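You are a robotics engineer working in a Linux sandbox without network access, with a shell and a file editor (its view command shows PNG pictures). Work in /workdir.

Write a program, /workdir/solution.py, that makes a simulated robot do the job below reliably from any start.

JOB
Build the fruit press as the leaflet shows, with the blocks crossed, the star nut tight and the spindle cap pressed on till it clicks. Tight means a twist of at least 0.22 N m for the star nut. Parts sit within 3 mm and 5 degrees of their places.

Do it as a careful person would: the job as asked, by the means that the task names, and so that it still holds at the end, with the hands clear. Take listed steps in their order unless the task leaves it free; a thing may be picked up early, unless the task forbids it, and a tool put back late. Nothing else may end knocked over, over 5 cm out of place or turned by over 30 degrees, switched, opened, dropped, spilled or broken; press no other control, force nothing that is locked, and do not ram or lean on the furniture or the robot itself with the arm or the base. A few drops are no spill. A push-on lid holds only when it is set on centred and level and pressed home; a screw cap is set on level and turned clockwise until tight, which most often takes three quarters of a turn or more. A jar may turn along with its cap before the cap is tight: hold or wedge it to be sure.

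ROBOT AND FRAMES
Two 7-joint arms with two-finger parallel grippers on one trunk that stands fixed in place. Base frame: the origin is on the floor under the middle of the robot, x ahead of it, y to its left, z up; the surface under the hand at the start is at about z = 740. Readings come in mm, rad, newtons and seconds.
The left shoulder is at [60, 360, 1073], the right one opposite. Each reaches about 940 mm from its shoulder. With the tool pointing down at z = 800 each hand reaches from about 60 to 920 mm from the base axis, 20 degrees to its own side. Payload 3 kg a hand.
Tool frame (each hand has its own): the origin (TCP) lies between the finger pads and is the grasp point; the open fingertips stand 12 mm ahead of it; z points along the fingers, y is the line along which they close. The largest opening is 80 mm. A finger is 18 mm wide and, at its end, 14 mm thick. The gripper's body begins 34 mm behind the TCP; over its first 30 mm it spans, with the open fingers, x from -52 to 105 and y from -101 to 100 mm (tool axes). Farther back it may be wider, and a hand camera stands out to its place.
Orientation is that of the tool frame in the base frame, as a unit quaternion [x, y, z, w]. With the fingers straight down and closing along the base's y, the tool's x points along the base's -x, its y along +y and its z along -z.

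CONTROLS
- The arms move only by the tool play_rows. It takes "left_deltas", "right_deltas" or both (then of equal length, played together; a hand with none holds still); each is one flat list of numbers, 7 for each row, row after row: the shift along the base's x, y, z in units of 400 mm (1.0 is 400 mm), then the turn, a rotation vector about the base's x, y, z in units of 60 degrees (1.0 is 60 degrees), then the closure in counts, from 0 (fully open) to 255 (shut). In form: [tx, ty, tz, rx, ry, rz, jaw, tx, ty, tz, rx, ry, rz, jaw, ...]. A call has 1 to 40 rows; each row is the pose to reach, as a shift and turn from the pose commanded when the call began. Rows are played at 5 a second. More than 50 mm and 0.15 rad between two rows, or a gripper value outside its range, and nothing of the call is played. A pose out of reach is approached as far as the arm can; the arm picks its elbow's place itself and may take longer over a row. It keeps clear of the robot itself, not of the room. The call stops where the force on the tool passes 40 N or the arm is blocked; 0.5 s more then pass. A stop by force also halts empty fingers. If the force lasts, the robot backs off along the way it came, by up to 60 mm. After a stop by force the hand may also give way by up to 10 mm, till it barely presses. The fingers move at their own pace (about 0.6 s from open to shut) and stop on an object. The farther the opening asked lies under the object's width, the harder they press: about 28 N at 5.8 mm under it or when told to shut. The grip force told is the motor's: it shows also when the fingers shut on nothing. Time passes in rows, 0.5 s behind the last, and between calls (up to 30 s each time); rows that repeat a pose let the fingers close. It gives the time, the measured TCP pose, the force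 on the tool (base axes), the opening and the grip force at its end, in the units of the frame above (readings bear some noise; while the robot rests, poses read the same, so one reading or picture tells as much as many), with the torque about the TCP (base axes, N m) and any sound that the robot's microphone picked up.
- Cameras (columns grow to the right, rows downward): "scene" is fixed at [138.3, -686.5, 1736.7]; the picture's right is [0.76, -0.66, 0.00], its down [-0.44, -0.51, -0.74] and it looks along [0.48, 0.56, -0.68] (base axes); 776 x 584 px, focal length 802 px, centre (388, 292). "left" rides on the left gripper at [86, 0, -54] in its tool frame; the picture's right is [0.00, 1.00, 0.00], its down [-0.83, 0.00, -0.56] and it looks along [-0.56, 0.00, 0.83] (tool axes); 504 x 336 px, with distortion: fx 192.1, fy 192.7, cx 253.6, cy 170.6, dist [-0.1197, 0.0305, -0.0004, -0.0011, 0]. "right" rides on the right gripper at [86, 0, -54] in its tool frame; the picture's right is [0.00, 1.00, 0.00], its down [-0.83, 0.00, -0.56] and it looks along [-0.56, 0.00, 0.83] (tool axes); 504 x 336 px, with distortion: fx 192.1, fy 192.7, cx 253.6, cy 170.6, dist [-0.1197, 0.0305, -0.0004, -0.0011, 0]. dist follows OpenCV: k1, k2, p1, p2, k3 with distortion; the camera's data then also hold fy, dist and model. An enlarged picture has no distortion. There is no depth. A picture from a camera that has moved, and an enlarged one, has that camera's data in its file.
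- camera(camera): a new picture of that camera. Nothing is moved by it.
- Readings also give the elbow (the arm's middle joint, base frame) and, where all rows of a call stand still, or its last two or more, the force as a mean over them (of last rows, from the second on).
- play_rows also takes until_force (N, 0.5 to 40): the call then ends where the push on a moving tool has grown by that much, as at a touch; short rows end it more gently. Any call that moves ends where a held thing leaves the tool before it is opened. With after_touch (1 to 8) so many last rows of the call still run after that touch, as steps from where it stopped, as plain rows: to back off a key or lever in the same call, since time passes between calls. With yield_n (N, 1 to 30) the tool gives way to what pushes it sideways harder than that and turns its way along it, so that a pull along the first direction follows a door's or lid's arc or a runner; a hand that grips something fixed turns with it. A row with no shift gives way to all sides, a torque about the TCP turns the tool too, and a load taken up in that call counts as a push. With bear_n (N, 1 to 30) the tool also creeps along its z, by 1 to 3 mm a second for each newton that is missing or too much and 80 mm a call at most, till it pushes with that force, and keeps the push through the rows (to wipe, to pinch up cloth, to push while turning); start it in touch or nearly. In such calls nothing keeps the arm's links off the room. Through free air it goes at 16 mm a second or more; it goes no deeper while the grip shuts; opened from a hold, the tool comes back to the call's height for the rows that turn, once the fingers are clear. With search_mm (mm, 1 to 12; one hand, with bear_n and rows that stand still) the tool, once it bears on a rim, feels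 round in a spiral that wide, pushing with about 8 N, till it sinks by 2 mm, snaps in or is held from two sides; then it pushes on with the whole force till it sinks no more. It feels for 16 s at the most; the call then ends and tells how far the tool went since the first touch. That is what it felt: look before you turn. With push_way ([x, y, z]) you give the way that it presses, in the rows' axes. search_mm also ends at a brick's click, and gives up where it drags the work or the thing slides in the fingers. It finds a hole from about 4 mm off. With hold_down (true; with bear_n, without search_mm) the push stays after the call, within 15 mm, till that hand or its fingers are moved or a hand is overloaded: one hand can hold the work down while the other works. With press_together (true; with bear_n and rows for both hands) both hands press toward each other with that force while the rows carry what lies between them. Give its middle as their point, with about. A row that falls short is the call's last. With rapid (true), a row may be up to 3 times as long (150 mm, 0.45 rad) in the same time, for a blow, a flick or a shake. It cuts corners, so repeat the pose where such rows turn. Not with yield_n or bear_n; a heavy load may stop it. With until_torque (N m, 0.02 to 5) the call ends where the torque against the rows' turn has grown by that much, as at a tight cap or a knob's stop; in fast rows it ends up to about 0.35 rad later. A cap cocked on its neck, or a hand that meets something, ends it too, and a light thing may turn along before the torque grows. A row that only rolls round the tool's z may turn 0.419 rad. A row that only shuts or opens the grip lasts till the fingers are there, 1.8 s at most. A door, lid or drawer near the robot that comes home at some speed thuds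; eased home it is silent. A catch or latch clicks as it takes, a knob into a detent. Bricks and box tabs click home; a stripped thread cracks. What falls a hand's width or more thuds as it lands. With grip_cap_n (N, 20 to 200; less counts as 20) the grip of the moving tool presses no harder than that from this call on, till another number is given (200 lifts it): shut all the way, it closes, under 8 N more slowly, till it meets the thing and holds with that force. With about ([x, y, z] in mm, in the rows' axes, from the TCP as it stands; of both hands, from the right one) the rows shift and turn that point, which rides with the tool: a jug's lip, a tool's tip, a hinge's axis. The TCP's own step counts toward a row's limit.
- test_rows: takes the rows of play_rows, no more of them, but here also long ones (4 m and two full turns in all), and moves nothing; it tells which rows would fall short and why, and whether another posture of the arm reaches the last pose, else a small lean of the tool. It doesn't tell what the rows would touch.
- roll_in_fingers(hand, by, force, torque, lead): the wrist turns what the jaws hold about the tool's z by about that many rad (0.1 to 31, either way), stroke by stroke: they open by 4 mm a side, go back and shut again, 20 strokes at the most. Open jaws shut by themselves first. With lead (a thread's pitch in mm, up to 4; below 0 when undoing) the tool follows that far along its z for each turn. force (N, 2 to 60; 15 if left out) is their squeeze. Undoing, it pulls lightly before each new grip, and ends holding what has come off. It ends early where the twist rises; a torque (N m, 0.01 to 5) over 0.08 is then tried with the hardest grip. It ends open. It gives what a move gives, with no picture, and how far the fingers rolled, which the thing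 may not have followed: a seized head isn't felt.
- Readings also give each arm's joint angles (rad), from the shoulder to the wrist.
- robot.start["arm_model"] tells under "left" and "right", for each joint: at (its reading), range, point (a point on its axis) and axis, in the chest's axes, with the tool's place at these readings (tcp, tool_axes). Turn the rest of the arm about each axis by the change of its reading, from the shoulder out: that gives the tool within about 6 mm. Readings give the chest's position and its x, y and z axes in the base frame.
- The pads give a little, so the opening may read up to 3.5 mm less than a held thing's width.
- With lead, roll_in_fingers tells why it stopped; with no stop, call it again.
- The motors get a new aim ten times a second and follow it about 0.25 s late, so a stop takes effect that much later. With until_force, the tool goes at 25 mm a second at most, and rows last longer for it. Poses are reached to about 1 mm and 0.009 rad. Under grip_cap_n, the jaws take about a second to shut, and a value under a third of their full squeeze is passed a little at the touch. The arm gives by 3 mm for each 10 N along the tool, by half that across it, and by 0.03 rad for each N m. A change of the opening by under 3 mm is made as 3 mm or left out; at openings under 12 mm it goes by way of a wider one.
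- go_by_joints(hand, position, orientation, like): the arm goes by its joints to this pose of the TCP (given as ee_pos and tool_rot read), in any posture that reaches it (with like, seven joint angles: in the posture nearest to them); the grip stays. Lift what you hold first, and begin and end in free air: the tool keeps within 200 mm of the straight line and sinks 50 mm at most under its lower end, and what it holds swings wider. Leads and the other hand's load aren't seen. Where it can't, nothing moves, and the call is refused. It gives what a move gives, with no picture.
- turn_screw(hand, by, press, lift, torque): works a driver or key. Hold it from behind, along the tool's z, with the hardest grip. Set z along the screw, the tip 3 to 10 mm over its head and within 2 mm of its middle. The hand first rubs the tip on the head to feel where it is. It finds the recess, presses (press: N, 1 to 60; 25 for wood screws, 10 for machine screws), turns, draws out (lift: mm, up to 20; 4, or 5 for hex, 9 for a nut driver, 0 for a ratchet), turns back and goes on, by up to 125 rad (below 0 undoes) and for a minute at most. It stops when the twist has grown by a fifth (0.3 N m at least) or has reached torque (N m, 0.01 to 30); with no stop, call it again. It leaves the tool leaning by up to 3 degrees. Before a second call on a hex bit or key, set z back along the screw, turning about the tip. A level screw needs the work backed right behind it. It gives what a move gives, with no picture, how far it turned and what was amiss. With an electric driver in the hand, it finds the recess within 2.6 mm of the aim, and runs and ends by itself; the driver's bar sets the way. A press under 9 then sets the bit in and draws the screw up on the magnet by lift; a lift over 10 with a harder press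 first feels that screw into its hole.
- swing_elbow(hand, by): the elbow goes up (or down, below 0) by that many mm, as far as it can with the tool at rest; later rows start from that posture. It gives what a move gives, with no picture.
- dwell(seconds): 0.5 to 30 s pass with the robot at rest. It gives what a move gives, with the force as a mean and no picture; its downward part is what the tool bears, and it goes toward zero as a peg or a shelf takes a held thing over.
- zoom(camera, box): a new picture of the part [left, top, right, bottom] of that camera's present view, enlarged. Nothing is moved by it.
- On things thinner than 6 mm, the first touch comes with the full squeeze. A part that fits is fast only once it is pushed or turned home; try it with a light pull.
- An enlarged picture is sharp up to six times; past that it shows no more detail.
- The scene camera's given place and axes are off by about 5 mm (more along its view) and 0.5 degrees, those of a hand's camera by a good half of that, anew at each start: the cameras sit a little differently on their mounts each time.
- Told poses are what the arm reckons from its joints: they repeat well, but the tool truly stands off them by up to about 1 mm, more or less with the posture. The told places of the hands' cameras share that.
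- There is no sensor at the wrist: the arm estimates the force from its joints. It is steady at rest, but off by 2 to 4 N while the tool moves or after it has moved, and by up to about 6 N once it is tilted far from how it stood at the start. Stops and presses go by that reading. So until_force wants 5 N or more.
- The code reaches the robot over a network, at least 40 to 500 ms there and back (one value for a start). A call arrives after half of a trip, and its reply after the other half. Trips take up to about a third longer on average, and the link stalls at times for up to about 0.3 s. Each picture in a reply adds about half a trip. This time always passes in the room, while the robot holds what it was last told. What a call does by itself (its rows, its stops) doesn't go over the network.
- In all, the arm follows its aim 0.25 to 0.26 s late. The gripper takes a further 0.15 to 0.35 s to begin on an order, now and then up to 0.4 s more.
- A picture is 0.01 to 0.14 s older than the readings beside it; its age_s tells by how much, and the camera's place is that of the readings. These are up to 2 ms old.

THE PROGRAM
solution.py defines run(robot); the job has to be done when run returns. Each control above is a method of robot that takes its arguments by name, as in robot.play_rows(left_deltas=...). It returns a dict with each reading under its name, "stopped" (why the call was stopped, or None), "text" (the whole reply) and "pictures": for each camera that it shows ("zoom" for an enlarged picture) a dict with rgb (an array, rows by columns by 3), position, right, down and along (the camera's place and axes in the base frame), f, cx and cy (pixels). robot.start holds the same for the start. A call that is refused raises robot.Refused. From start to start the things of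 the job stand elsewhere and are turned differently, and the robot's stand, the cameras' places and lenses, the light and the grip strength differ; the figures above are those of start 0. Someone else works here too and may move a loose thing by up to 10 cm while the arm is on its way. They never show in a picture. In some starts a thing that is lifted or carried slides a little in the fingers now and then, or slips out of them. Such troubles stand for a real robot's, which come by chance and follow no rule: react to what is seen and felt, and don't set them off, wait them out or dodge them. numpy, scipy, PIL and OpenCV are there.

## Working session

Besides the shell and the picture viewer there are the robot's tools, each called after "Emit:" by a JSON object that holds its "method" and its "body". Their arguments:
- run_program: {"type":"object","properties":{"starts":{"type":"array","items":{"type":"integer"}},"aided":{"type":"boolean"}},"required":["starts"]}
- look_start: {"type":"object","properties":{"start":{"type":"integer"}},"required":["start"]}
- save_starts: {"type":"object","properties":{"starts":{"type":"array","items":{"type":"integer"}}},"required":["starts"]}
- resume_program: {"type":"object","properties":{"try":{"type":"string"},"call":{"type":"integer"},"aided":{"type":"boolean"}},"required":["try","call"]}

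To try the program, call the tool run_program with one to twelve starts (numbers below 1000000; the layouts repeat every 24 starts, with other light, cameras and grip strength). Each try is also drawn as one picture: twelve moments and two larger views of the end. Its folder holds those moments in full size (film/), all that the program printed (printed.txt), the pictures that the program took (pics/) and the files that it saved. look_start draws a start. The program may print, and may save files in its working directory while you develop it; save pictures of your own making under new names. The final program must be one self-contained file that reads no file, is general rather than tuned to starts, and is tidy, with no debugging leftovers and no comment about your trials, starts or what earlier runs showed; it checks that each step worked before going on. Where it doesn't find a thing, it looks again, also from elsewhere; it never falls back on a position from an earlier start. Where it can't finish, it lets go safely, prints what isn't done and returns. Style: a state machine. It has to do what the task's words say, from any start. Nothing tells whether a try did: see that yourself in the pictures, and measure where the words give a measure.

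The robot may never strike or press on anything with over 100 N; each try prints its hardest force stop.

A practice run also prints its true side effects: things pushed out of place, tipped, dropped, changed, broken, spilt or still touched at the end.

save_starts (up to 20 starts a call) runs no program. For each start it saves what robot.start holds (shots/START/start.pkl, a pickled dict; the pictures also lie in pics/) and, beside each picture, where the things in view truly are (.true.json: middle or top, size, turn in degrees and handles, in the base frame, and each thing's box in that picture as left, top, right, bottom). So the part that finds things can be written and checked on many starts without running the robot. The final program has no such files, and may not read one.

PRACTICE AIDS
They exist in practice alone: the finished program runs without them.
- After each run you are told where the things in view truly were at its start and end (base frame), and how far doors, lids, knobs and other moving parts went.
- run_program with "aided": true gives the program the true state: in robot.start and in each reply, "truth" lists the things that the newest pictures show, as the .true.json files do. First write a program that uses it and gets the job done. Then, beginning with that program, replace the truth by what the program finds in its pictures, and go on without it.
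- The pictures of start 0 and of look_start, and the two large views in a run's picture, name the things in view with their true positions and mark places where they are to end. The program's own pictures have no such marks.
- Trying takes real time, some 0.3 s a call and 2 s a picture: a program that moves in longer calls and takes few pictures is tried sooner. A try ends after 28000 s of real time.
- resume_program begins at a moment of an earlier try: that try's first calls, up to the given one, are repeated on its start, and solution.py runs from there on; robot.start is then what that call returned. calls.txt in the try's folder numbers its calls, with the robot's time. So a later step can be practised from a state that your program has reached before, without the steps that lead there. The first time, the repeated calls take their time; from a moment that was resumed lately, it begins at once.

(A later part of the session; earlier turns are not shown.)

```bash
cd /workdir; cat src/d_arm.py src/e_parts.py
```

```text
# ---------------------------------------------------------------------------------------------
# Arms

class Trouble(Exception):
    """A step didn't go as planned; perhaps because a thing lies otherwise than was thought, or is gone."""

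    def __init__(self, text, suspect=None, missing=None):
        super().__init__(text)
        self.suspect, self.missing = suspect, missing


WRIST_BACK, WRIST_ASIDE, MAX_STRETCH = 206.0, 88.0, 712.0
UPPER_ARM, FOREARM = 326.6, 392.8
LEAST_BEND = -0.33              # between the forearm and the tool
ROLL_RANGE = (-3.65, 2.05)      # of the last joint
ROLL_EXTRA = 0.2                # what the elbow adds at either end
FULL_OPENING = 80.0
FOREARM_SECTION = np.vstack([at_height(circle(62 * np.cos(dip), 16), -62 * np.sin(dip)) for dip in rad([0, 25, 50, 75])])


class Arm:
    """One arm with its gripper and camera."""

    def __init__(self, robot, side):
        self.robot, self.side = robot, side
        self.shoulder = np.add(robot.start["chest position"], robot.start["arm_model"][side]["point"][0])
        self.sense = 1.0 if side == "left" else -1.0
        self.lens = robot.start["pictures"][side]
        self.mount = np.eye(4)          # the true camera in the told one
        self.calibrated = False
        self.offset = np.zeros(3)       # the camera's account of the TCP less the reading
        self.opening = FULL_OPENING
        self.heard = ""                 # the sounds during this arm's moves
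        self.read(robot.start)
        self.home = self.tool

    def read(self, reply):
        self.reply = reply
        self.heard += str(reply.get("heard") or "")
        self.told = pose(reply[self.side + "_ee_pos"], Rotation.from_quat(reply[self.side + "_tool_rot"]).as_rotvec())
        self.roll = reply[self.side + "_joint angles"][6]
        self.width = reply[self.side + "_grip_width"]
        self.force = np.array(reply[self.side + "_contact_force"])
        self.torque = np.array(reply[self.side + "_ft_torque"])

    @property
    def tool(self):
        return shift(*self.offset) @ self.told

    @property
    def rest(self):
        return hand_pose((430, self.sense * 420, 1060), -self.sense * PI / 2)

    def bearing(self, point):
        return np.arctan2(point[1] - self.shoulder[1], point[0] - self.shoulder[0])

    def wrist(self, tools):
        """Where the forearm ends for poses, as long as it is unrolled."""
        axis, ray = tools[..., :3, 2], place_of(tools) - self.shoulder
        return place_of(tools) - WRIST_BACK * axis - WRIST_ASIDE * unit(ray - (ray * axis).sum(-1, keepdims=True) * axis)

    def forearm(self, tool):
        """Points on the forearm's underside, where it lies as low as it can. It bulges toward the other arm."""
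        wrist = self.wrist(tool)
        inward = self.sense * unit(np.cross(tool[:3, 2], place_of(tool) - self.shoulder))
        return np.vstack([wrist + along * unit(self.shoulder - wrist) + aside * inward + FOREARM_SECTION
                          for along in (0, 50, 100, 150) for aside in (0, 75)])

    def posture(self, tools, near=sum(ROLL_RANGE) / 2):
        """Shoulder-to-wrist distance and last joint's angle for poses."""
        wrist = self.wrist(tools)
        x, y = (((wrist - place_of(tools)) * tools[..., :3, axis]).sum(-1) for axis in (0, 1))
        return norm(wrist - self.shoulder, axis=-1), near + wrap(self.sense * np.arctan2(y, x) - near)

    def clockwise_room(self, tool):
        """How far the hand can turn clockwise from a pose."""
        roll = self.posture(tool)[1]
        return roll - ROLL_RANGE[0] if self.side == "left" else ROLL_RANGE[1] - roll

    def strain(self, tools):
        """0 for easy poses, more near the arm's limits and infinite beyond them."""
        stretch, roll = self.posture(tools)
        axis, line = tools[..., :3, 2], unit(self.wrist(tools) - self.shoulder)
        fold = np.clip((FOREARM ** 2 + stretch ** 2 - UPPER_ARM ** 2) / (2 * FOREARM * stretch), -1, 1)
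        bend = np.arccos((axis * line).sum(-1)) - np.arccos(fold)
        swing = abs(unit(np.cross(axis, line))[..., 2])
        spare = np.minimum(roll - ROLL_RANGE[0], ROLL_RANGE[1] - roll)
        strain = (np.maximum(0, 1 - (MAX_STRETCH - stretch) / 40) + np.maximum(0, 1 - spare / 0.25) ** 2
                  + np.maximum(0, 1 - (bend - LEAST_BEND) / 0.18) + 8 * np.maximum(0, swing - 0.65) + abs(tools[..., 2, 1]))
        askew = (axis[..., 2] > -0.4) | (abs(tools[..., 2, 1]) > 0.45) | (swing > 0.85)
        return np.where((stretch > MAX_STRETCH) | (spare < -ROLL_EXTRA) | (bend < LEAST_BEND) | askew, np.inf, strain)

    def drawn_in(self, tool):
        """The pose, drawn level toward the shoulder as far as it takes to reach it."""
        for _ in range(3):
            excess = max(0.0, self.posture(tool)[0] - MAX_STRETCH - 3)
            tool = shift(*excess * unit((self.shoulder - place_of(tool))[:2])) @ tool
        return tool

    def vantage(self, target, yaw, lean, distance, aside=0.0):
        """A pose of about that yaw whose camera has the target that far ahead, and that far toward the picture's top."""
        for _ in range(2):
            tool = hand_pose((0, 0, 0), yaw, lean)
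            tool = self.drawn_in(shift(*target - apply(tool @ CAMERA_IN_TOOL, (0, -aside, distance))) @ tool)
            roll = self.posture(tool)[1]
            yaw += self.sense * (np.clip(roll, *ROLL_RANGE) - roll)
        return tool

    def heading(self, tool, *near):
        """The pose's yaw, unwound as the last joint has to be to get there."""
        rough = self.bearing(place_of(tool)) + self.sense * self.posture(tool, *near)[1]
        return rough + wrap(yaw_of(tool) - rough)

    def between(self, start, goal, pace=40.0, turn_pace=0.13):
        """Evenly spaced poses up to the goal, turning the way that the last joint allows."""
        slight = norm(place_of(goal - start)[:2]) < 50 and apart(start, goal)[1] < 0.3
        yaws = self.heading(start, self.roll), self.heading(goal, self.roll) if slight else self.heading(goal)
        first, last = (pose(rotvec=(0, 0, -yaw)) @ end for yaw, end in zip(yaws, (start, goal)))
        tip = rotvec_of(last @ inv(first))
        distance = norm(place_of(goal) - place_of(start))
        count = int(max(distance / pace, np.hypot(yaws[1] - yaws[0], norm(tip)) / turn_pace)) + 1
        steps = []
        for share in np.arange(1, count + 1) / count:
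            step = pose(rotvec=(0, 0, yaws[0] + share * (yaws[1] - yaws[0]))) @ pose(rotvec=share * tip) @ first
            step[:3, 3] = place_of(start) + share * (place_of(goal) - place_of(start))
            steps.append(self.drawn_in(step))
        return steps

    def play(self, steps, **options):
        """Plays poses as rows. Returns why the arm stopped early, or None."""
        closure, start = 255 * (1 - self.opening / FULL_OPENING), self.tool
        while steps:
            count = 1
            while count < min(len(steps), 40) and apart(start, steps[count])[1] < 2.9:
                count += 1
            batch, steps = steps[:count], steps[count:]
            rows = [float(value) for step in batch for value in
                    (*(place_of(step) - place_of(start)) / 400, *rotvec_of(step @ inv(start)) / (PI / 3), closure)]
            self.read(self.robot.play_rows(**{self.side + "_deltas": rows}, **options))
            start = batch[-1]
            distance, angle = apart(self.tool, start)
            if self.reply["stopped"] or distance > 15 or angle > 0.1:
                return self.reply["stopped"] or "it fell short"
        return None

    def move(self, *goals, pace=40.0, **options):
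        steps = []
        for start, goal in zip((self.tool, *goals), goals):
            steps += self.between(start, goal, pace)
            steps.append(steps[-1])
        return self.play(steps, **options)

    def require(self, stopped):
        if stopped:
            raise Trouble(f"the {self.side} arm stopped on its way: {stopped}")

    def go(self, *goals, **options):
        """A move through free air, which nothing may stop."""
        self.require(self.move(*goals, **options))

    def cruise(self, goal):
        """A long move through free air, in stages, with the elbow kept up."""
        steps = self.between(self.tool, goal)
        for stage in np.array_split(steps, -(-len(steps) // 8)):
            self.require(self.play([*stage, stage[-1]]))
            self.raise_elbow()

    def screw(self, axis, angle, lead, pace, **options):
        """Turns clockwise round an upright axis, sinking by the lead for each turn."""
        turns = np.linspace(0, angle, int(angle / pace) + 2)[1:]
        steps = [upright(axis - (0, 0, lead * turn / (2 * PI)), -turn) @ shift(*-axis) @ self.tool for turn in turns]
        return self.play(steps + 2 * steps[-1:], **options)

    def settle(self, goal, within):
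        for _ in range(3):
            if norm(place_of(self.tool - goal) * (1, 1, 0.5)) < within:
                break
            self.go(goal, pace=10.0)

    def raise_elbow(self):
        """Swings the elbow back up if it has drifted round the line from shoulder to wrist, above all outward."""
        line = unit(apply(self.tool, (0, 0, -WRIST_BACK)) - self.shoulder)
        elbow = self.reply[self.side + "_elbow"] - self.shoulder
        aside = elbow - (elbow @ line) * line
        sag = norm(aside) * norm(line[:2]) - aside[2]
        if sag > 30 or (self.sense * np.cross(line, aside)[2] > 50 and self.sense * elbow[1] > 20):
            self.read(self.robot.swing_elbow(hand=self.side, by=float(1.3 * sag + 5)))

    def set_opening(self, opening, **options):
        self.opening = float(np.clip(opening, 0, FULL_OPENING))
        self.play([self.tool] * 3, **options)

    def spans(self, width):
        """Whether the shut jaws stand as they do on a thing of that width."""
        return width - 4.5 < self.width < width + 2

    def look(self, points, least=28.0):
        """An enlarged picture that holds the given points."""
        height, width = self.lens["rgb"].shape[:2]
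        seen = apply(inv(self.tool @ CAMERA_IN_TOOL @ self.mount), points)
        flat = seen[:, :2] / np.maximum(seen[:, 2:], 1.0)
        square = np.minimum((flat ** 2).sum(1, keepdims=True), 3.0)
        k1, k2 = self.lens["dist"][:2]
        pixels = flat * (1 + k1 * square + k2 * square ** 2) * self.lens["f"] + (self.lens["cx"], self.lens["cy"])
        low, high = np.clip([pixels.min(0), pixels.max(0)], 0, (width, height))
        half = np.array([width / height, 1.0])
        half = half * np.clip(((high - low) / 2 / half).max(), least, height / 2 - 0.01)
        middle = np.clip((low + high) / 2, half, (width, height) - half)
        box = [float(value) for value in (*(middle - half), *(middle + half))]
        view = View(self.robot.zoom(camera=self.side, box=box)["pictures"]["zoom"], self.mount, self.width)
        self.offset = place_of(view.tool) - place_of(self.told)
        return view


# ---------------------------------------------------------------------------------------------
# The parts and the leaflet's steps

@dataclass(eq=False)
class Grip:
    tool: np.ndarray        # the TCP in the part's axes
    width: float            # of the part between the pads
    slack: float            # how much wider the jaws stand open round it
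    cost: float = 0.0
    builds: bool = True     # False for a grip that only serves to set the part aside

    def __post_init__(self):
        self.skin = apply(self.tool, hand_skin(min(self.width + self.slack, FULL_OPENING)))


def low_tool(x, yaw, lean, gap=2.0):
    """The hand's pose whose fingertips reach down to that gap over the surface."""
    return hand_pose((x, 0, gap + 12 * np.cos(lean) + 9 * abs(np.sin(lean))), yaw, lean)


@dataclass(eq=False)
class Lie:
    """A way to rest on a level surface."""
    pose: np.ndarray        # of the part, from the spot of the surface under its middle
    period: float           # the turn after which it looks the same; 0 if it is round
    slant: float = 0.0      # how far it is tipped while it is laid down


@dataclass(eq=False)
class Kind:
    name: str
    shape: Shape
    period: float           # as in its upright lie
    least: float            # the score that a sighting needs
    grips: list = field(default_factory=list)
    spots: np.ndarray = None        # where its colour shows
    tint: callable = None           # tells from the colours there whether it can be this kind
    toppled: list = field(default_factory=list)     # its lies besides the upright one

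    def __post_init__(self):
        self.skin, self.lies = self.shape.skin(), [Lie(np.eye(4), self.period), *self.toppled]
        self.shifting_grips = []        # which only serve to move it while it lies toppled
        for lie in self.toppled:
            length, width, height = np.ptp(apply(lie.pose, self.shape.bounds), axis=0)
            self.shifting_grips += [Grip(inv(lie.pose) @ low_tool(x, yaw, rad(lean), max(1.5, height - 20)), width, 12, 1.0, False)
                                    for x in (0, -25)[:1 + (length > 60)] for yaw in (0, PI) for lean in (0, 25)]

    def twins(self, where):
        """All poses that stand for the same place."""
        return [where @ upright((0, 0, 0), turn) for turn in np.arange(0, 2 * PI - 1e-6, self.period or rad(15))]


def redness(colours):
    red, green, blue = np.moveaxis(colours, -1, 0)
    return (red - green - 1.2 * abs(green - blue)) / (red + green + blue + 30)


def is_red(colours):
    return np.median(redness(colours)) > 0.07


def is_warm(colours):
    red, green, blue = np.median(colours, axis=0)
    return red > 1.15 * blue and red > 0.9 * green and green > 0.9 * blue


def is_dotted(colours):
    return colours.mean(1).std() > 0.06 * colours.mean() and np.median(redness(colours)) < 0.05


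def is_black(colours):
    colour = np.median(colours, axis=0)
    return colour.max() < 85 and np.ptp(colour) < 8 + 0.3 * colour.max()


def low_grips(width, slack, yaw=0.0, ahead=0.0, cost=0.0, builds=True):
    return [Grip(upright((0, 0, 0), yaw) @ low_tool(ahead, 0, lean), width, slack, cost + extra, builds and lean >= 0)
            for lean, extra in zip(rad([-25, 0, 15, 28, 40]), (0.6, 0.3, 0.0, 0.1, 0.3))]


def raising_grips(lie, width, gap):
    """Grips near either end of a lying stave, by which it can be stood up."""
    return [Grip(inv(lie.pose) @ low_tool(-28, yaw, rad(lean), gap), width, 12, 2.0, builds=False)
            for yaw, lean in ((0, -28), (PI, 45))]


STAVE_FLAT = Lie(pose((40, 0, 4.05), (0, -PI / 2, 0)) @ upright((0, 0, 0), PI / 2), PI)
STAVE_ON_EDGE = Lie(pose((40, 0, 14.05), (0, -PI / 2, 0)), PI)
STAVE_REVERSED = pose((0, 0, 80), (PI, 0, 0))
CAP_UPTURNED = Lie(pose((0, 0, 18.5), (0, PI, 0)), 0)
CAP_ON_SIDE = Lie(pose((9.25, 0, 11.1), (0, -PI / 2, 0)), 2 * PI, slant=rad(-10))

FRAME_KIND = Kind("frame", FRAME, PI / 5, 0.6,
                  [Grip(upright((SLOT_RADIUS, 0, 0), yaw) @ hand_pose((2, 0, 107), 0, rad(45)), 13.6, 12) for yaw in (PI / 2, -PI / 2)])
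RACK_KIND = Kind("rack", RACK, 2 * PI, 0.45)
FULL_RACK = Kind("rack", LOADED_RACK, 2 * PI, 0.5, [], at_height(rectangle(-170, -100, -80, 80), 0), is_warm)
DRAIN = Kind("drain plate", drain_shape(), 0, 0.55, [Grip(hand_pose((3, 0, 20.5), 0, rad(38)), 25.4, 10)],
             at_height(np.vstack([circle(radius, 20) for radius in (20, 27, 34, 41)]), 4), is_dotted)
HALF_PLATE = Kind("half plate", half_plate_shape(), 2 * PI, 0.7,
                  [Grip(hand_pose((0, 23.5, 47), PI / 2, rad(15)), 21.8, 5),
                   *(Grip(hand_pose((0, 30, 42), yaw, rad(lean)), width, 12, builds=False) for lean in (0, 20, 35)
                     for yaw, width in ((0, 28.2), (PI / 2, 21.8), (PI, 28.2), (-PI / 2, 21.8)))],
                  at_height([(30, 8), (-30, 8), (25, 25), (-25, 25)], 11.8), is_warm)
STAVE = Kind("stave", stave_shape(), PI, 0.55,
             [Grip(hand_pose((3, 0, 77), 0, rad(38)), 8, 8), Grip(hand_pose((0, 4, 74), PI / 2, rad(38)), 28.1, 10, 2.0, False),
              *raising_grips(STAVE_FLAT, 28.1, 1.5), *raising_grips(STAVE_ON_EDGE, 8, 7.0)],
             np.array([(x, 0, z) for x in (-7, 7) for z in (40, 55, 70)], float), is_warm, [STAVE_FLAT, STAVE_ON_EDGE])
BLOCK = Kind("block", block_shape(), PI, 0.72,
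             [Grip(hand_pose((12, 0, 20), 0, rad(25)), 30, 7),
              *(Grip(hand_pose((0, 0, 17), 0, rad(lean)), 30, 12, builds=False) for lean in (0, 35))],
             at_height([(x, y) for x in (-35, -20, 20, 35) for y in (-7, 7)], 18), is_warm)
WASHER = Kind("washer", washer_shape(), 0, 0.76, low_grips(32.2, 12), at_height(circle(12, 12), 10), is_warm)
NUT = Kind("star nut", nut_shape(), PI / 2, 0.66,
           low_grips(57.8, 10) + low_grips(45.9, 10, PI / 4, ahead=19, cost=0.5, builds=False)[2:]
           + low_grips(13, 10, ahead=27, cost=1.0, builds=False),
           at_height(np.vstack([circle(radius, 4, -PI / 4, 7 * PI / 4) for radius in (11, 17, 23)]), 17), is_red)
CAP = Kind("spindle cap", cap_shape(), 0, 0.72,
           low_grips(22.2, 12) + [Grip(hand_pose((0, 0, z), 0, rad(lean)) @ shift(z=-7.5), 22.2, 12, 2.0, builds)
                                  for z, lean, builds in ((9.5, 60, True), (8.0, 150, False))],
           at_height(circle(4, 8), 12), is_black, [CAP_UPTURNED, CAP_ON_SIDE])


@dataclass(eq=False)
class Step:
    number: int             # in the leaflet; steps of one number may be taken in any order
    kind: Kind
    seat: np.ndarray        # the part's pose in the frame's axes
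    entry: float            # height of the part's foot where the frame begins to guide it
    slide: float = 0.0      # the last bit of the way, which the fingers can't follow
    bow: tuple = ()         # lifts on the way down and how far along its y the part swerves there


STEPS = [
    Step(2, DRAIN, shift(z=FLOOR), SPINDLE_TOP, slide=31.0),
    *(Step(3, HALF_PLATE, upright((0, 0, FLOOR + 4), yaw), RING_TOP, bow=((26, 0), (20, 2), (11, 2), (7, 0.3)))
      for yaw in (0, PI)),
    *(Step(4, STAVE, upright((0, 0, FLOOR), angle) @ upright((SLOT_RADIUS, 0, 0), PI / 2), RING_TOP)
      for angle in np.arange(10) * PI / 5),
    Step(5, BLOCK, upright((0, 0, 110.0), PI / 2), SPINDLE_TOP),
    Step(6, BLOCK, shift(z=128.0), SPINDLE_TOP),
    Step(7, WASHER, shift(z=146.0), SPINDLE_TOP),
    NUT_STEP := Step(8, NUT, shift(z=167.0), SPINDLE_TOP),
    CAP_STEP := Step(9, CAP, shift(z=178.0), SPINDLE_TOP),
]
KINDS = list(dict.fromkeys(step.kind for step in STEPS))
WRENCH = Grip(hand_pose((0, 0, 16), PI / 4), 35.7, 24)      # the pads lie between the star nut's arms
NUT_HOME, LEAD = 156.0, 2.0


@dataclass(eq=False)
class Thing:
    kind: Kind
    pose: np.ndarray        # None while it is sought
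    doubtful: bool = False  # it may be tipped, or not be there at all
    examined: bool = False  # from several sides, where it lies now
    shunned: list = field(default_factory=list)     # poses of the hand that failed to take it

    @property
    def middle(self):
        return apply(self.pose, self.kind.shape.bounds.mean(0))

    @property
    def is_round(self):
        return not self.kind.period and abs(self.pose[2, 2]) > 0.8


@dataclass(eq=False)
class Fitted:
    """A part that is built in and goes where the frame goes."""
    kind: Kind
    frame: Thing
    seat: np.ndarray

    @property
    def pose(self):
        return self.frame.pose @ self.seat
```

```bash
cd /workdir; cat src/f_bench.py src/g_plan.py
```

```text
# ---------------------------------------------------------------------------------------------
# The bench: what stands where

TABLE, BOARD = 740.0, 750.0
FINE, COARSE = Plan((360, -720), (1060, 760), 1.0), Plan((480, -600), (1000, 640), 2.0)


def disc(radius):
    return cv2.getStructuringElement(cv2.MORPH_ELLIPSE, (2 * round(radius) + 1,) * 2)


class Relief:
    """How high the given things reach over each spot of the table."""

    MARGINS = (0, 1, 3, 6, 12)

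    def __init__(self, things):
        heights = np.full(FINE.x.shape, TABLE, np.float32)
        pieces = [apply(thing.pose, np.vstack([at_height(corners, z) for z in levels]))
                  for thing in things for corners, *levels in thing.kind.shape.pieces]
        for corners in sorted(pieces, key=lambda corners: corners[:, 2].max()):
            outline = np.round(16 * (corners[:, :2] - FINE.low) / FINE.cell)[:, ::-1].astype(np.int32)
            cv2.fillConvexPoly(heights, cv2.convexHull(outline), float(corners[:, 2].max()), shift=4)
        self.grown = {margin: cv2.dilate(heights, disc(margin)) for margin in self.MARGINS}

    def height(self, points, margin=0):
        return self.grown[margin][FINE.cells(points)]

    def overlap(self, points, margin):
        """How far the points have to rise to clear everything that is within the margin sideways."""
        return float((self.height(points, margin) - points[:, 2]).max())

    def crowding(self, points):
        """0 for points that have room, more for tight ones and infinite for those that touch."""
        for margin, cost in ((12, 0.0), (6, 0.3), (3, 0.8), (1, 2.0), (0, 4.0)):
            if self.overlap(points, margin) < 0:
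                return cost
        return np.inf


class Bench:
    """The frame, the rack, the loose parts and the ones built in."""

    def __init__(self):
        self.frame, self.rack = Thing(FRAME_KIND, None), Thing(RACK_KIND, None)
        self.loose = []
        self.built = {}                                 # step: fitted part
        self.vanished = []                              # things as they were last thought to stand
        self.tight = self.clicked = False
        self.room = np.zeros(COARSE.x.shape)            # how far bare surface extends round each spot

    @property
    def front(self):
        """How near to the robot the table is known to come."""
        return apply(self.rack.pose, RACK.bounds)[:, 0].min() - 10

    def press(self):
        return [] if self.frame.pose is None else [self.frame, *self.built.values()]

    def things(self, without=None):
        things = [*([] if without is self.frame else self.press()), self.rack, *self.loose]
        return [thing for thing in things if thing is not without and thing.pose is not None]

    def forget(self, thing):
        if thing in self.loose:
            self.loose.remove(thing)
        self.vanished.append(Thing(thing.kind, thing.pose))
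        thing.pose = None

    def relief(self, without=None):
        return Relief(self.things(without))

    def screens(self, point, without=None, within=220.0):
        return [(thing.kind.shape, thing.pose) for thing in self.things(without)
                if norm((place_of(thing.pose) - point)[:2]) < within]

    def next_steps(self):
        """The open steps of the lowest number."""
        steps = [step for step in STEPS if step not in self.built]
        return [step for step in steps if step.number == steps[0].number]

    def lacking(self, kind):
        needed = sum(step.kind is kind and step not in self.built for step in STEPS)
        return needed - sum(thing.kind is kind for thing in self.loose)

    def note_room(self, view):
        """Marks the surface that this view from above shows without any edge."""
        points = COARSE.points(TABLE + 4)
        flat = np.log(sample(view.image, view.pixels(points), cv2.BORDER_REPLICATE) + 25)
        slope = np.hypot(*(norm(cv2.Sobel(flat, cv2.CV_32F, *order), axis=2) for order in ((1, 0), (0, 1)))) / 8
        bare = (slope < 0.13) & view.sees(points.reshape(-1, 3), margin=4).reshape(slope.shape)
        room = COARSE.cell * cv2.distanceTransform(np.pad(bare, 1).astype(np.uint8), cv2.DIST_L2, 5)[1:-1, 1:-1]
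        self.room = np.maximum(self.room, room)

    def sightings(self, kind, views, count, lie=None, least=None):
        """Where things of this kind seem to rest in that lie, the likeliest first."""
        relief, found, lie = self.relief(), [], lie or kind.lies[0]
        sketch, highest = sketch_of(kind.shape, lie.pose), BOARD + (3 if least is None else 23)
        for view in views:
            for spot in proposals(view, sketch, lie.period, TABLE + 5, count):
                support = BOARD if kind is FULL_RACK else max(relief.height(place_of(spot)), TABLE + 2)
                guess, screens = view.at_level(spot, support) @ lie.pose, self.screens(place_of(spot))
                if support > highest or view.sees(apply(guess, kind.shape.points), screens).mean() < 0.6:
                    continue
                sighting = locate(view, kind.shape, guess, 4, 8, 0.08 if lie.period else 0, screens)
                if kind.tint is None or kind.tint(view.colours(apply(sighting.pose, kind.spots))):
                    sighting.pose = view.at_level(sighting.pose @ inv(lie.pose), support) @ lie.pose
                    found.append(sighting)
        return sorted((sighting for sighting in found if sighting.score >= (least or kind.least)), key=lambda s: -s.score)

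    def is_paler_than_rack(self, thing, views):
        points = apply(thing.pose, thing.kind.skin)
        top = points[points[:, 2] > points[:, 2].max() - 0.5]
        top, rack = (top + top.mean(0)) / 2, apply(self.rack.pose, RACK_SPOTS)
        ratios = [np.median(view.colours(top)[:, 1]) / np.median(view.colours(rack[view.sees(rack)])[:, 1] + 1)
                  for view in views if view.sees(top).all() and view.sees(rack).mean() > 0.3]
        return np.median(ratios or 9.0) > 1.35

    def credit(self, thing, views):
        """How well the thing's whole outline shows in the best two views; less where one was sought in vain."""
        middle = thing.middle
        found = [locate(view, thing.kind.shape, thing.pose, 4, 0, 0.05, self.screens(middle))
                 for view in views if view.holds(view.pixels(middle))]
        merits = sorted((sighting.score + sighting.closure) / 2 for sighting in found
                        if sighting.count > 0.5 * max(other.count for other in found))
        doubts = sum(other.kind is thing.kind and norm(other.middle - middle) < 15 for other in self.vanished)
        return np.mean(merits[-2:] or 0.0) - 0.15 * doubts

    def is_vacant(self, thing):
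        points = apply(thing.pose, thing.kind.skin)
        inner = thing.middle + 0.85 * (points - thing.middle)
        return np.mean(self.relief().height(inner) > points[:, 2].min() + 11) < 0.1

    def find_frame(self, views):
        for sighting in self.sightings(FRAME_KIND, views, 2)[:1]:
            def spout_redness(where):
                spout = apply(where, SPOUT)
                seen = [redness(view.colours(spout))[view.sees(spout, [(FRAME, where)], -8)] for view in views]
                return np.concatenate([*seen, [0.0]]).mean()
            self.frame.pose = max(FRAME_KIND.twins(sighting.pose), key=spout_redness)

    def find_rack(self, views):
        """Finds the rack with its staves still in it."""
        for sighting in self.sightings(FULL_RACK, views, 2)[:1]:
            self.rack.pose = max((sighting.pose @ upright((0, 0, 0), turn) for turn in (0, PI)),
                                 key=lambda where: sum(locate(view, RACK, where, 4).evidence for view in views))
            self.loose += [Thing(STAVE, self.rack.pose @ slot) for slot in RACK_SLOTS]

    def find_parts(self, views):
        """Finds parts that stand upright, staves apart."""
        for kind in (DRAIN, HALF_PLATE, BLOCK, NUT, WASHER, CAP):
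            for sighting in self.sightings(kind, views, 6) if self.lacking(kind) else ():
                thing = Thing(kind, sighting.pose, doubtful=bool(self.vanished))
                if self.lacking(kind) and self.is_vacant(thing):
                    self.loose.append(thing)

    def find_stray(self, kind, views):
        """Finds a part that may have fallen, toppled or come to lean on something."""
        things = [Thing(kind, sighting.pose) for lie in kind.lies for sighting in self.sightings(kind, views, 24, lie, 0.4)]
        things = [thing for thing in things if self.is_vacant(thing)]
        if kind is STAVE:
            things += [thing for slot in RACK_SLOTS for thing in [Thing(kind, self.rack.pose @ slot)]
                       if all(norm(other.middle - thing.middle) > 20 for other in self.loose)]
            things = [thing for thing in things if self.is_paler_than_rack(thing, views)]
        credits = [self.credit(thing, views) for thing in things]
        if max(credits, default=0.0) > 0.5:
            self.loose.append(things[np.argmax(credits)])
            self.loose[-1].doubtful = True


# ---------------------------------------------------------------------------------------------
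# Planning

HOVER = 60.0
SMALL = (WASHER, NUT, CAP)
UNDERSIDE = FRAME_KIND.skin[FRAME_KIND.skin[:, 2] < 52] + (0, 0, 3)


@dataclass
class Hold:
    """A way to have a hand on a thing at some place."""
    cost: float
    arm: Arm
    grip: Grip
    pose: np.ndarray        # the twin of the thing's pose that the grip refers to


@dataclass
class Job:
    """One thing to be carried to one place."""
    thing: Thing
    arm: Arm
    grip: Grip
    start: np.ndarray       # the twin of the thing's pose that the grip refers to
    target: np.ndarray      # the thing's pose at the end; in the frame's axes if it is built in
    step: Step = None
    cost: float = 0.0
    tries: int = 0
    gaugings: int = 0

    @classmethod
    def joining(cls, thing, take, leave, step=None, axes=np.eye(4)):
        return cls(thing, take.arm, take.grip, take.pose, inv(axes) @ leave.pose, step, take.cost + leave.cost + take.grip.cost)


def cheapest(options):
    return min((option for option in options if option and option.cost < np.inf),
               key=lambda option: option.cost, default=None)


def hold_at(arm, grip, twins, relief, low=0.0, high=HOVER):
    """The easiest of the twins for this grip, with the hand between these two lifts."""
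    tools, best = np.array(twins) @ grip.tool, None
    costs = np.maximum(*(arm.strain(shift(z=lift) @ tools) for lift in (low, high))) + 0.02 * abs(arm.posture(tools)[1] + PI / 2)
    for index in np.argsort(costs):
        if costs[index] < (best.cost if best else np.inf):
            points = np.vstack([apply(twins[index], grip.skin), arm.forearm(tools[index])]) + (0, 0, low)
            best = cheapest([best, Hold(costs[index] + relief.crowding(points), arm, grip, twins[index])])
    return best


def swept(start, goal):
    """Points that the frame's underside passes through when it is drawn from one pose to the other."""
    return np.vstack([apply(start, UNDERSIDE) + share * place_of(goal - start) * (1, 1, 0) for share in np.linspace(0.1, 1, 10)])


class Planner:
    """Chooses hands, grips and places."""

    def __init__(self, bench, arms):
        self.bench, self.arms = bench, arms

    def holds(self, twins, relief, grips, low=0.0, high=HOVER, shunned=()):
        found = []
        for grip in grips:
            fresh = [twin for twin in twins if all(apart(twin @ grip.tool, tool)[1] > 0.2 for tool in shunned)]
            found += [hold_at(arm, grip, fresh, relief, low, high) for arm in self.arms if fresh]
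        return sorted(filter(None, found), key=lambda hold: hold.cost + hold.grip.cost)

    def takes(self, thing, grips=None):
        twins = thing.kind.twins(thing.pose) + (STAVE.twins(thing.pose @ STAVE_REVERSED) if thing.kind is STAVE else [])
        return self.holds(twins, self.bench.relief(without=thing), grips or thing.kind.grips, shunned=thing.shunned)

    def seatings(self, step, frame, relief, grips=None):
        grips = grips or [grip for grip in step.kind.grips if grip.builds]
        return self.holds(step.kind.twins(frame @ step.seat), relief, grips, step.slide, step.entry - step.seat[2, 3] + 25)

    def next_job(self):
        """Builds in a part of the first open step, or else sets one where that can be done."""
        bench, relief, steps = self.bench, self.bench.relief(), self.bench.next_steps()
        seatings = {step: self.seatings(step, bench.frame.pose, relief) for step in steps}
        takes = {thing: self.takes(thing) for thing in bench.loose if thing.kind is steps[0].kind}
        job = cheapest(Job.joining(thing, take, leave, step, bench.frame.pose)
                       for step in seatings for leave in seatings[step] for thing in takes for take in takes[thing]
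                       if take.arm is leave.arm and take.grip is leave.grip)
        if job is None or job.cost > 4.5:
            aside = cheapest(self.set_aside(thing, takes[thing], sum(seatings.values(), [])) for thing in takes)
            job = aside if aside and (job is None or aside.cost + 3 < job.cost) else job
        return job or cheapest(self.into_the_open(thing) for thing in takes if any(seatings.values()))

    def into_the_open(self, thing):
        """A job that moves a toppled thing, as it lies, to where there is room to raise it."""
        kind = thing.kind
        if thing.pose[2, 2] < 0.8 and kind.toppled:
            raising = [Hold(0.0, arm, grip, None) for arm in self.arms for grip in kind.grips]
            return self.set_aside(thing, self.takes(thing, kind.shifting_grips), raising, lies=kind.toppled)
        return None

    def reseat(self, job):
        """Chooses the seat anew for a part that is held otherwise than planned. Tells whether there is one."""
        frame, relief = self.bench.frame.pose, self.bench.relief(without=job.thing)
        best = cheapest(Job.joining(job.thing, leave, leave, step, frame) for step in self.bench.next_steps()
                        for leave in self.seatings(step, frame, relief, [job.grip]) if leave.arm is job.arm)
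        if best:
            job.step, job.target = best.step, best.target
        return best is not None

    def spare_place(self, job):
        """Where the held thing can be put down on bare surface, or None."""
        relief, kind = self.bench.relief(without=job.thing), job.thing.kind
        places = [upright(spot, yaw) @ lie.pose for spot in self.bare_spots(45, [self.bench.frame.pose])
                  for yaw in np.arange(12) * PI / 6 for lie in kind.lies if norm((spot - place_of(job.target))[:2]) > 50]
        hold = hold_at(job.arm, job.grip, places, relief, 3) if places else None
        return hold and hold.pose

    def wrench_hold(self, nut):
        """The hold on the star nut that allows the longest stroke."""
        holds = [Hold(arm.strain(tool) - arm.clockwise_room(tool) + (0.0 if arm.calibrated else 9.0), arm, WRENCH, twin)
                 for arm in self.arms for twin in NUT.twins(nut.pose) for tool in [twin @ WRENCH.tool]
                 if arm.strain(shift(z=30) @ tool) < 1]
        if not holds:
            raise Trouble("no hand can turn the star nut")
        return cheapest(holds)

    def bare_spots(self, radius, frames):
        """Places on the work surface with that much room, away from these poses of the frame."""
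        bench, relief = self.bench, self.bench.relief()
        spots = COARSE.points(TABLE + 2)[::10, ::10][bench.room[::10, ::10] > radius + 8]
        known = np.array([place_of(other.pose) for other in bench.things()])
        spots = spots[(spots[:, 0] > bench.front + radius) & (spots[:, 0] < apply(bench.rack.pose, RACK.bounds)[:, 0].mean() + 40)
                      & (spots[:, 1] > known[:, 1].min() - 20) & (spots[:, 1] < known[:, 1].max())]
        spots[:, 2] = np.maximum(relief.height(spots), spots[:, 2])
        around = at_height(np.vstack([circle(share * radius, 12) for share in (0.4, 1.0)]), 1.0)
        return [spot for spot in spots if spot[2] <= BOARD and relief.overlap(spot + around, 12) < 0
                and all(norm((spot - place_of(frame))[:2]) > 170 for frame in frames)]

    def set_aside(self, thing, takes, sequels, frame=None, lies=None):
        """A job that leaves the thing where a hold like one of the sequels can take it, also once the frame has that pose."""
        frames = [self.bench.frame.pose] + ([] if frame is None else [frame])
        kind, best = thing.kind, None
        relief = Relief([*self.bench.things(without=thing), Thing(FRAME_KIND, frames[-1])])
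        later = {(hold.arm, hold.grip): hold.cost + hold.grip.cost for hold in sequels[::-1]}
        radius = max(np.ptp(apply(lie.pose, kind.skin)[:, :2], axis=0).max() / 2 for lie in lies or kind.lies[:1])
        for spot in self.bare_spots(radius, frames):
            detour = norm(spot - thing.middle) / 1000 + 20 / self.bench.room[COARSE.cells(spot)]
            for lie in lies or [kind.lies[0], *(lie for lie in kind.lies if lie.slant)]:
                for yaw in np.arange(0, lie.period or 0.1, rad(30)):
                    tipped = upright(spot, yaw) @ pose((0, 0, 6 * abs(lie.slant)), (0, lie.slant, 0)) @ lie.pose
                    job = cheapest(leave and Job.joining(thing, take, leave) for take in takes[:4]
                                   for leave in [hold_at(take.arm, take.grip, kind.twins(tipped), relief)])
                    if job and (best is None or job.cost + detour + min(later.values(), default=np.inf) < best.cost):
                        twins = kind.twins(upright(spot, yaw) @ lie.pose)
                        job.cost += detour + min((cost + again.cost for (arm, grip), cost in later.items()
                                                  if (again := hold_at(arm, grip, twins, relief))), default=np.inf)
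                        best = cheapest([best, job])
        return best

    def frame_place(self):
        """Where the frame should be drawn to for the hands to reach all of it, and to have room beside it."""
        bench, here = self.bench, self.bench.frame.pose
        moves = lattice(-np.arange(0, 221, 10), span(42, 7))[:, :3]
        moves = moves[abs(moves[:, 1]) <= -0.6 * moves[:, 0]]
        places = np.array([shift(*move) @ here for move in moves])
        small = [thing for thing in bench.loose if thing.kind in SMALL]
        relief = Relief([thing for thing in bench.things(without=bench.frame) if thing not in small])
        tracks = apply(here, at_height(FEET, 0)) + np.linspace(0, 1, 12)[:, None, None, None] * moves[:, None]
        room = bench.room[COARSE.cells(tracks)]
        for thing, reach in [(bench.frame, 112), *((thing, 60) for thing in small)]:
            room[norm((tracks - place_of(thing.pose))[..., :2], axis=-1) < reach] = 30
        room = room.min((0, 2))
        slant = wrap(np.arctan2(moves[:, 1], moves[:, 0]) - yaw_of(here), FRAME_KIND.period)
        costs = norm(moves, axis=1) / 400 * (1 + 3 * abs(slant)) - np.minimum(room, 30) / 30
        costs += [relief.crowding(swept(here, place)) for place in places]
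        costs[(room < 16) | (tracks[-1, ..., 0].min(1) < bench.front + 10)] = np.inf
        costs[~moves.any(1)] = -1.5
        for kind in (HALF_PLATE, STAVE, BLOCK):
            grip, parts = kind.grips[0], [thing.pose for thing in bench.loose if thing.kind is kind]
            if not parts:
                continue
            arm = min(self.arms, key=lambda arm: norm(place_of(np.mean(parts, axis=0)) - arm.shoulder))
            hands = np.vstack([apply(min(kind.twins(part), key=lambda twin: arm.posture(twin @ grip.tool)[0]), grip.skin)
                               for part in parts])
            gaps = KDTree(hands[hands[:, 2] < TABLE + 150, :2]).query(place_of(places)[:, :2])[0]
            costs += np.maximum(0, 80 - gaps) / 3
            for step in STEPS:
                if step.kind is kind and step not in bench.built:
                    tools = np.array([places @ twin @ grip.tool for twin in kind.twins(step.seat)])
                    strains = np.maximum(*(arm.strain(shift(8, 0, lift) @ tools) for lift in (0, 75))).min(0)
                    costs += 0.3 * np.minimum(strains, 5) ** 2
        return places[np.argmin(costs)]

    def arranging_job(self, goal):
        """Clears the frame's way of small parts, then draws the frame to the goal; None once it is there."""
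        bench, frame = self.bench, self.bench.frame
        way = place_of(goal - frame.pose) * (1, 1, 0)
        if way[0] > -15:
            return None
        for thing in bench.loose:
            if thing.kind in SMALL and (norm((thing.middle - place_of(goal))[:2]) < 150
                                        or Relief([thing]).overlap(swept(frame.pose, goal), 12) > 0):
                step = next(step for step in STEPS if step.kind is thing.kind)
                job = self.set_aside(thing, self.takes(thing), self.seatings(step, goal, Relief([])), goal)
                if job:
                    return job
        near, far = Relief([thing for thing in bench.things() if thing is not frame]), bench.relief(without=frame)
        jobs = []
        for twin in FRAME_KIND.twins(frame.pose):
            slant = abs(wrap(yaw_of(twin) - np.arctan2(way[1], way[0])))
            for take in self.holds([twin], near, FRAME_KIND.grips) if slant < rad(40) else ():
                leave = hold_at(take.arm, take.grip, [shift(*way) @ twin], far)
                if leave:
                    grip = Grip(inv(frame.pose) @ twin @ take.grip.tool, take.grip.width, take.grip.slack)
                    cost = take.cost + leave.cost + 4 * slant + (0.0 if take.arm.calibrated else 0.5)
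                    jobs.append(Job(frame, take.arm, grip, frame.pose, shift(*way) @ frame.pose, cost=cost))
        return cheapest(jobs)
```

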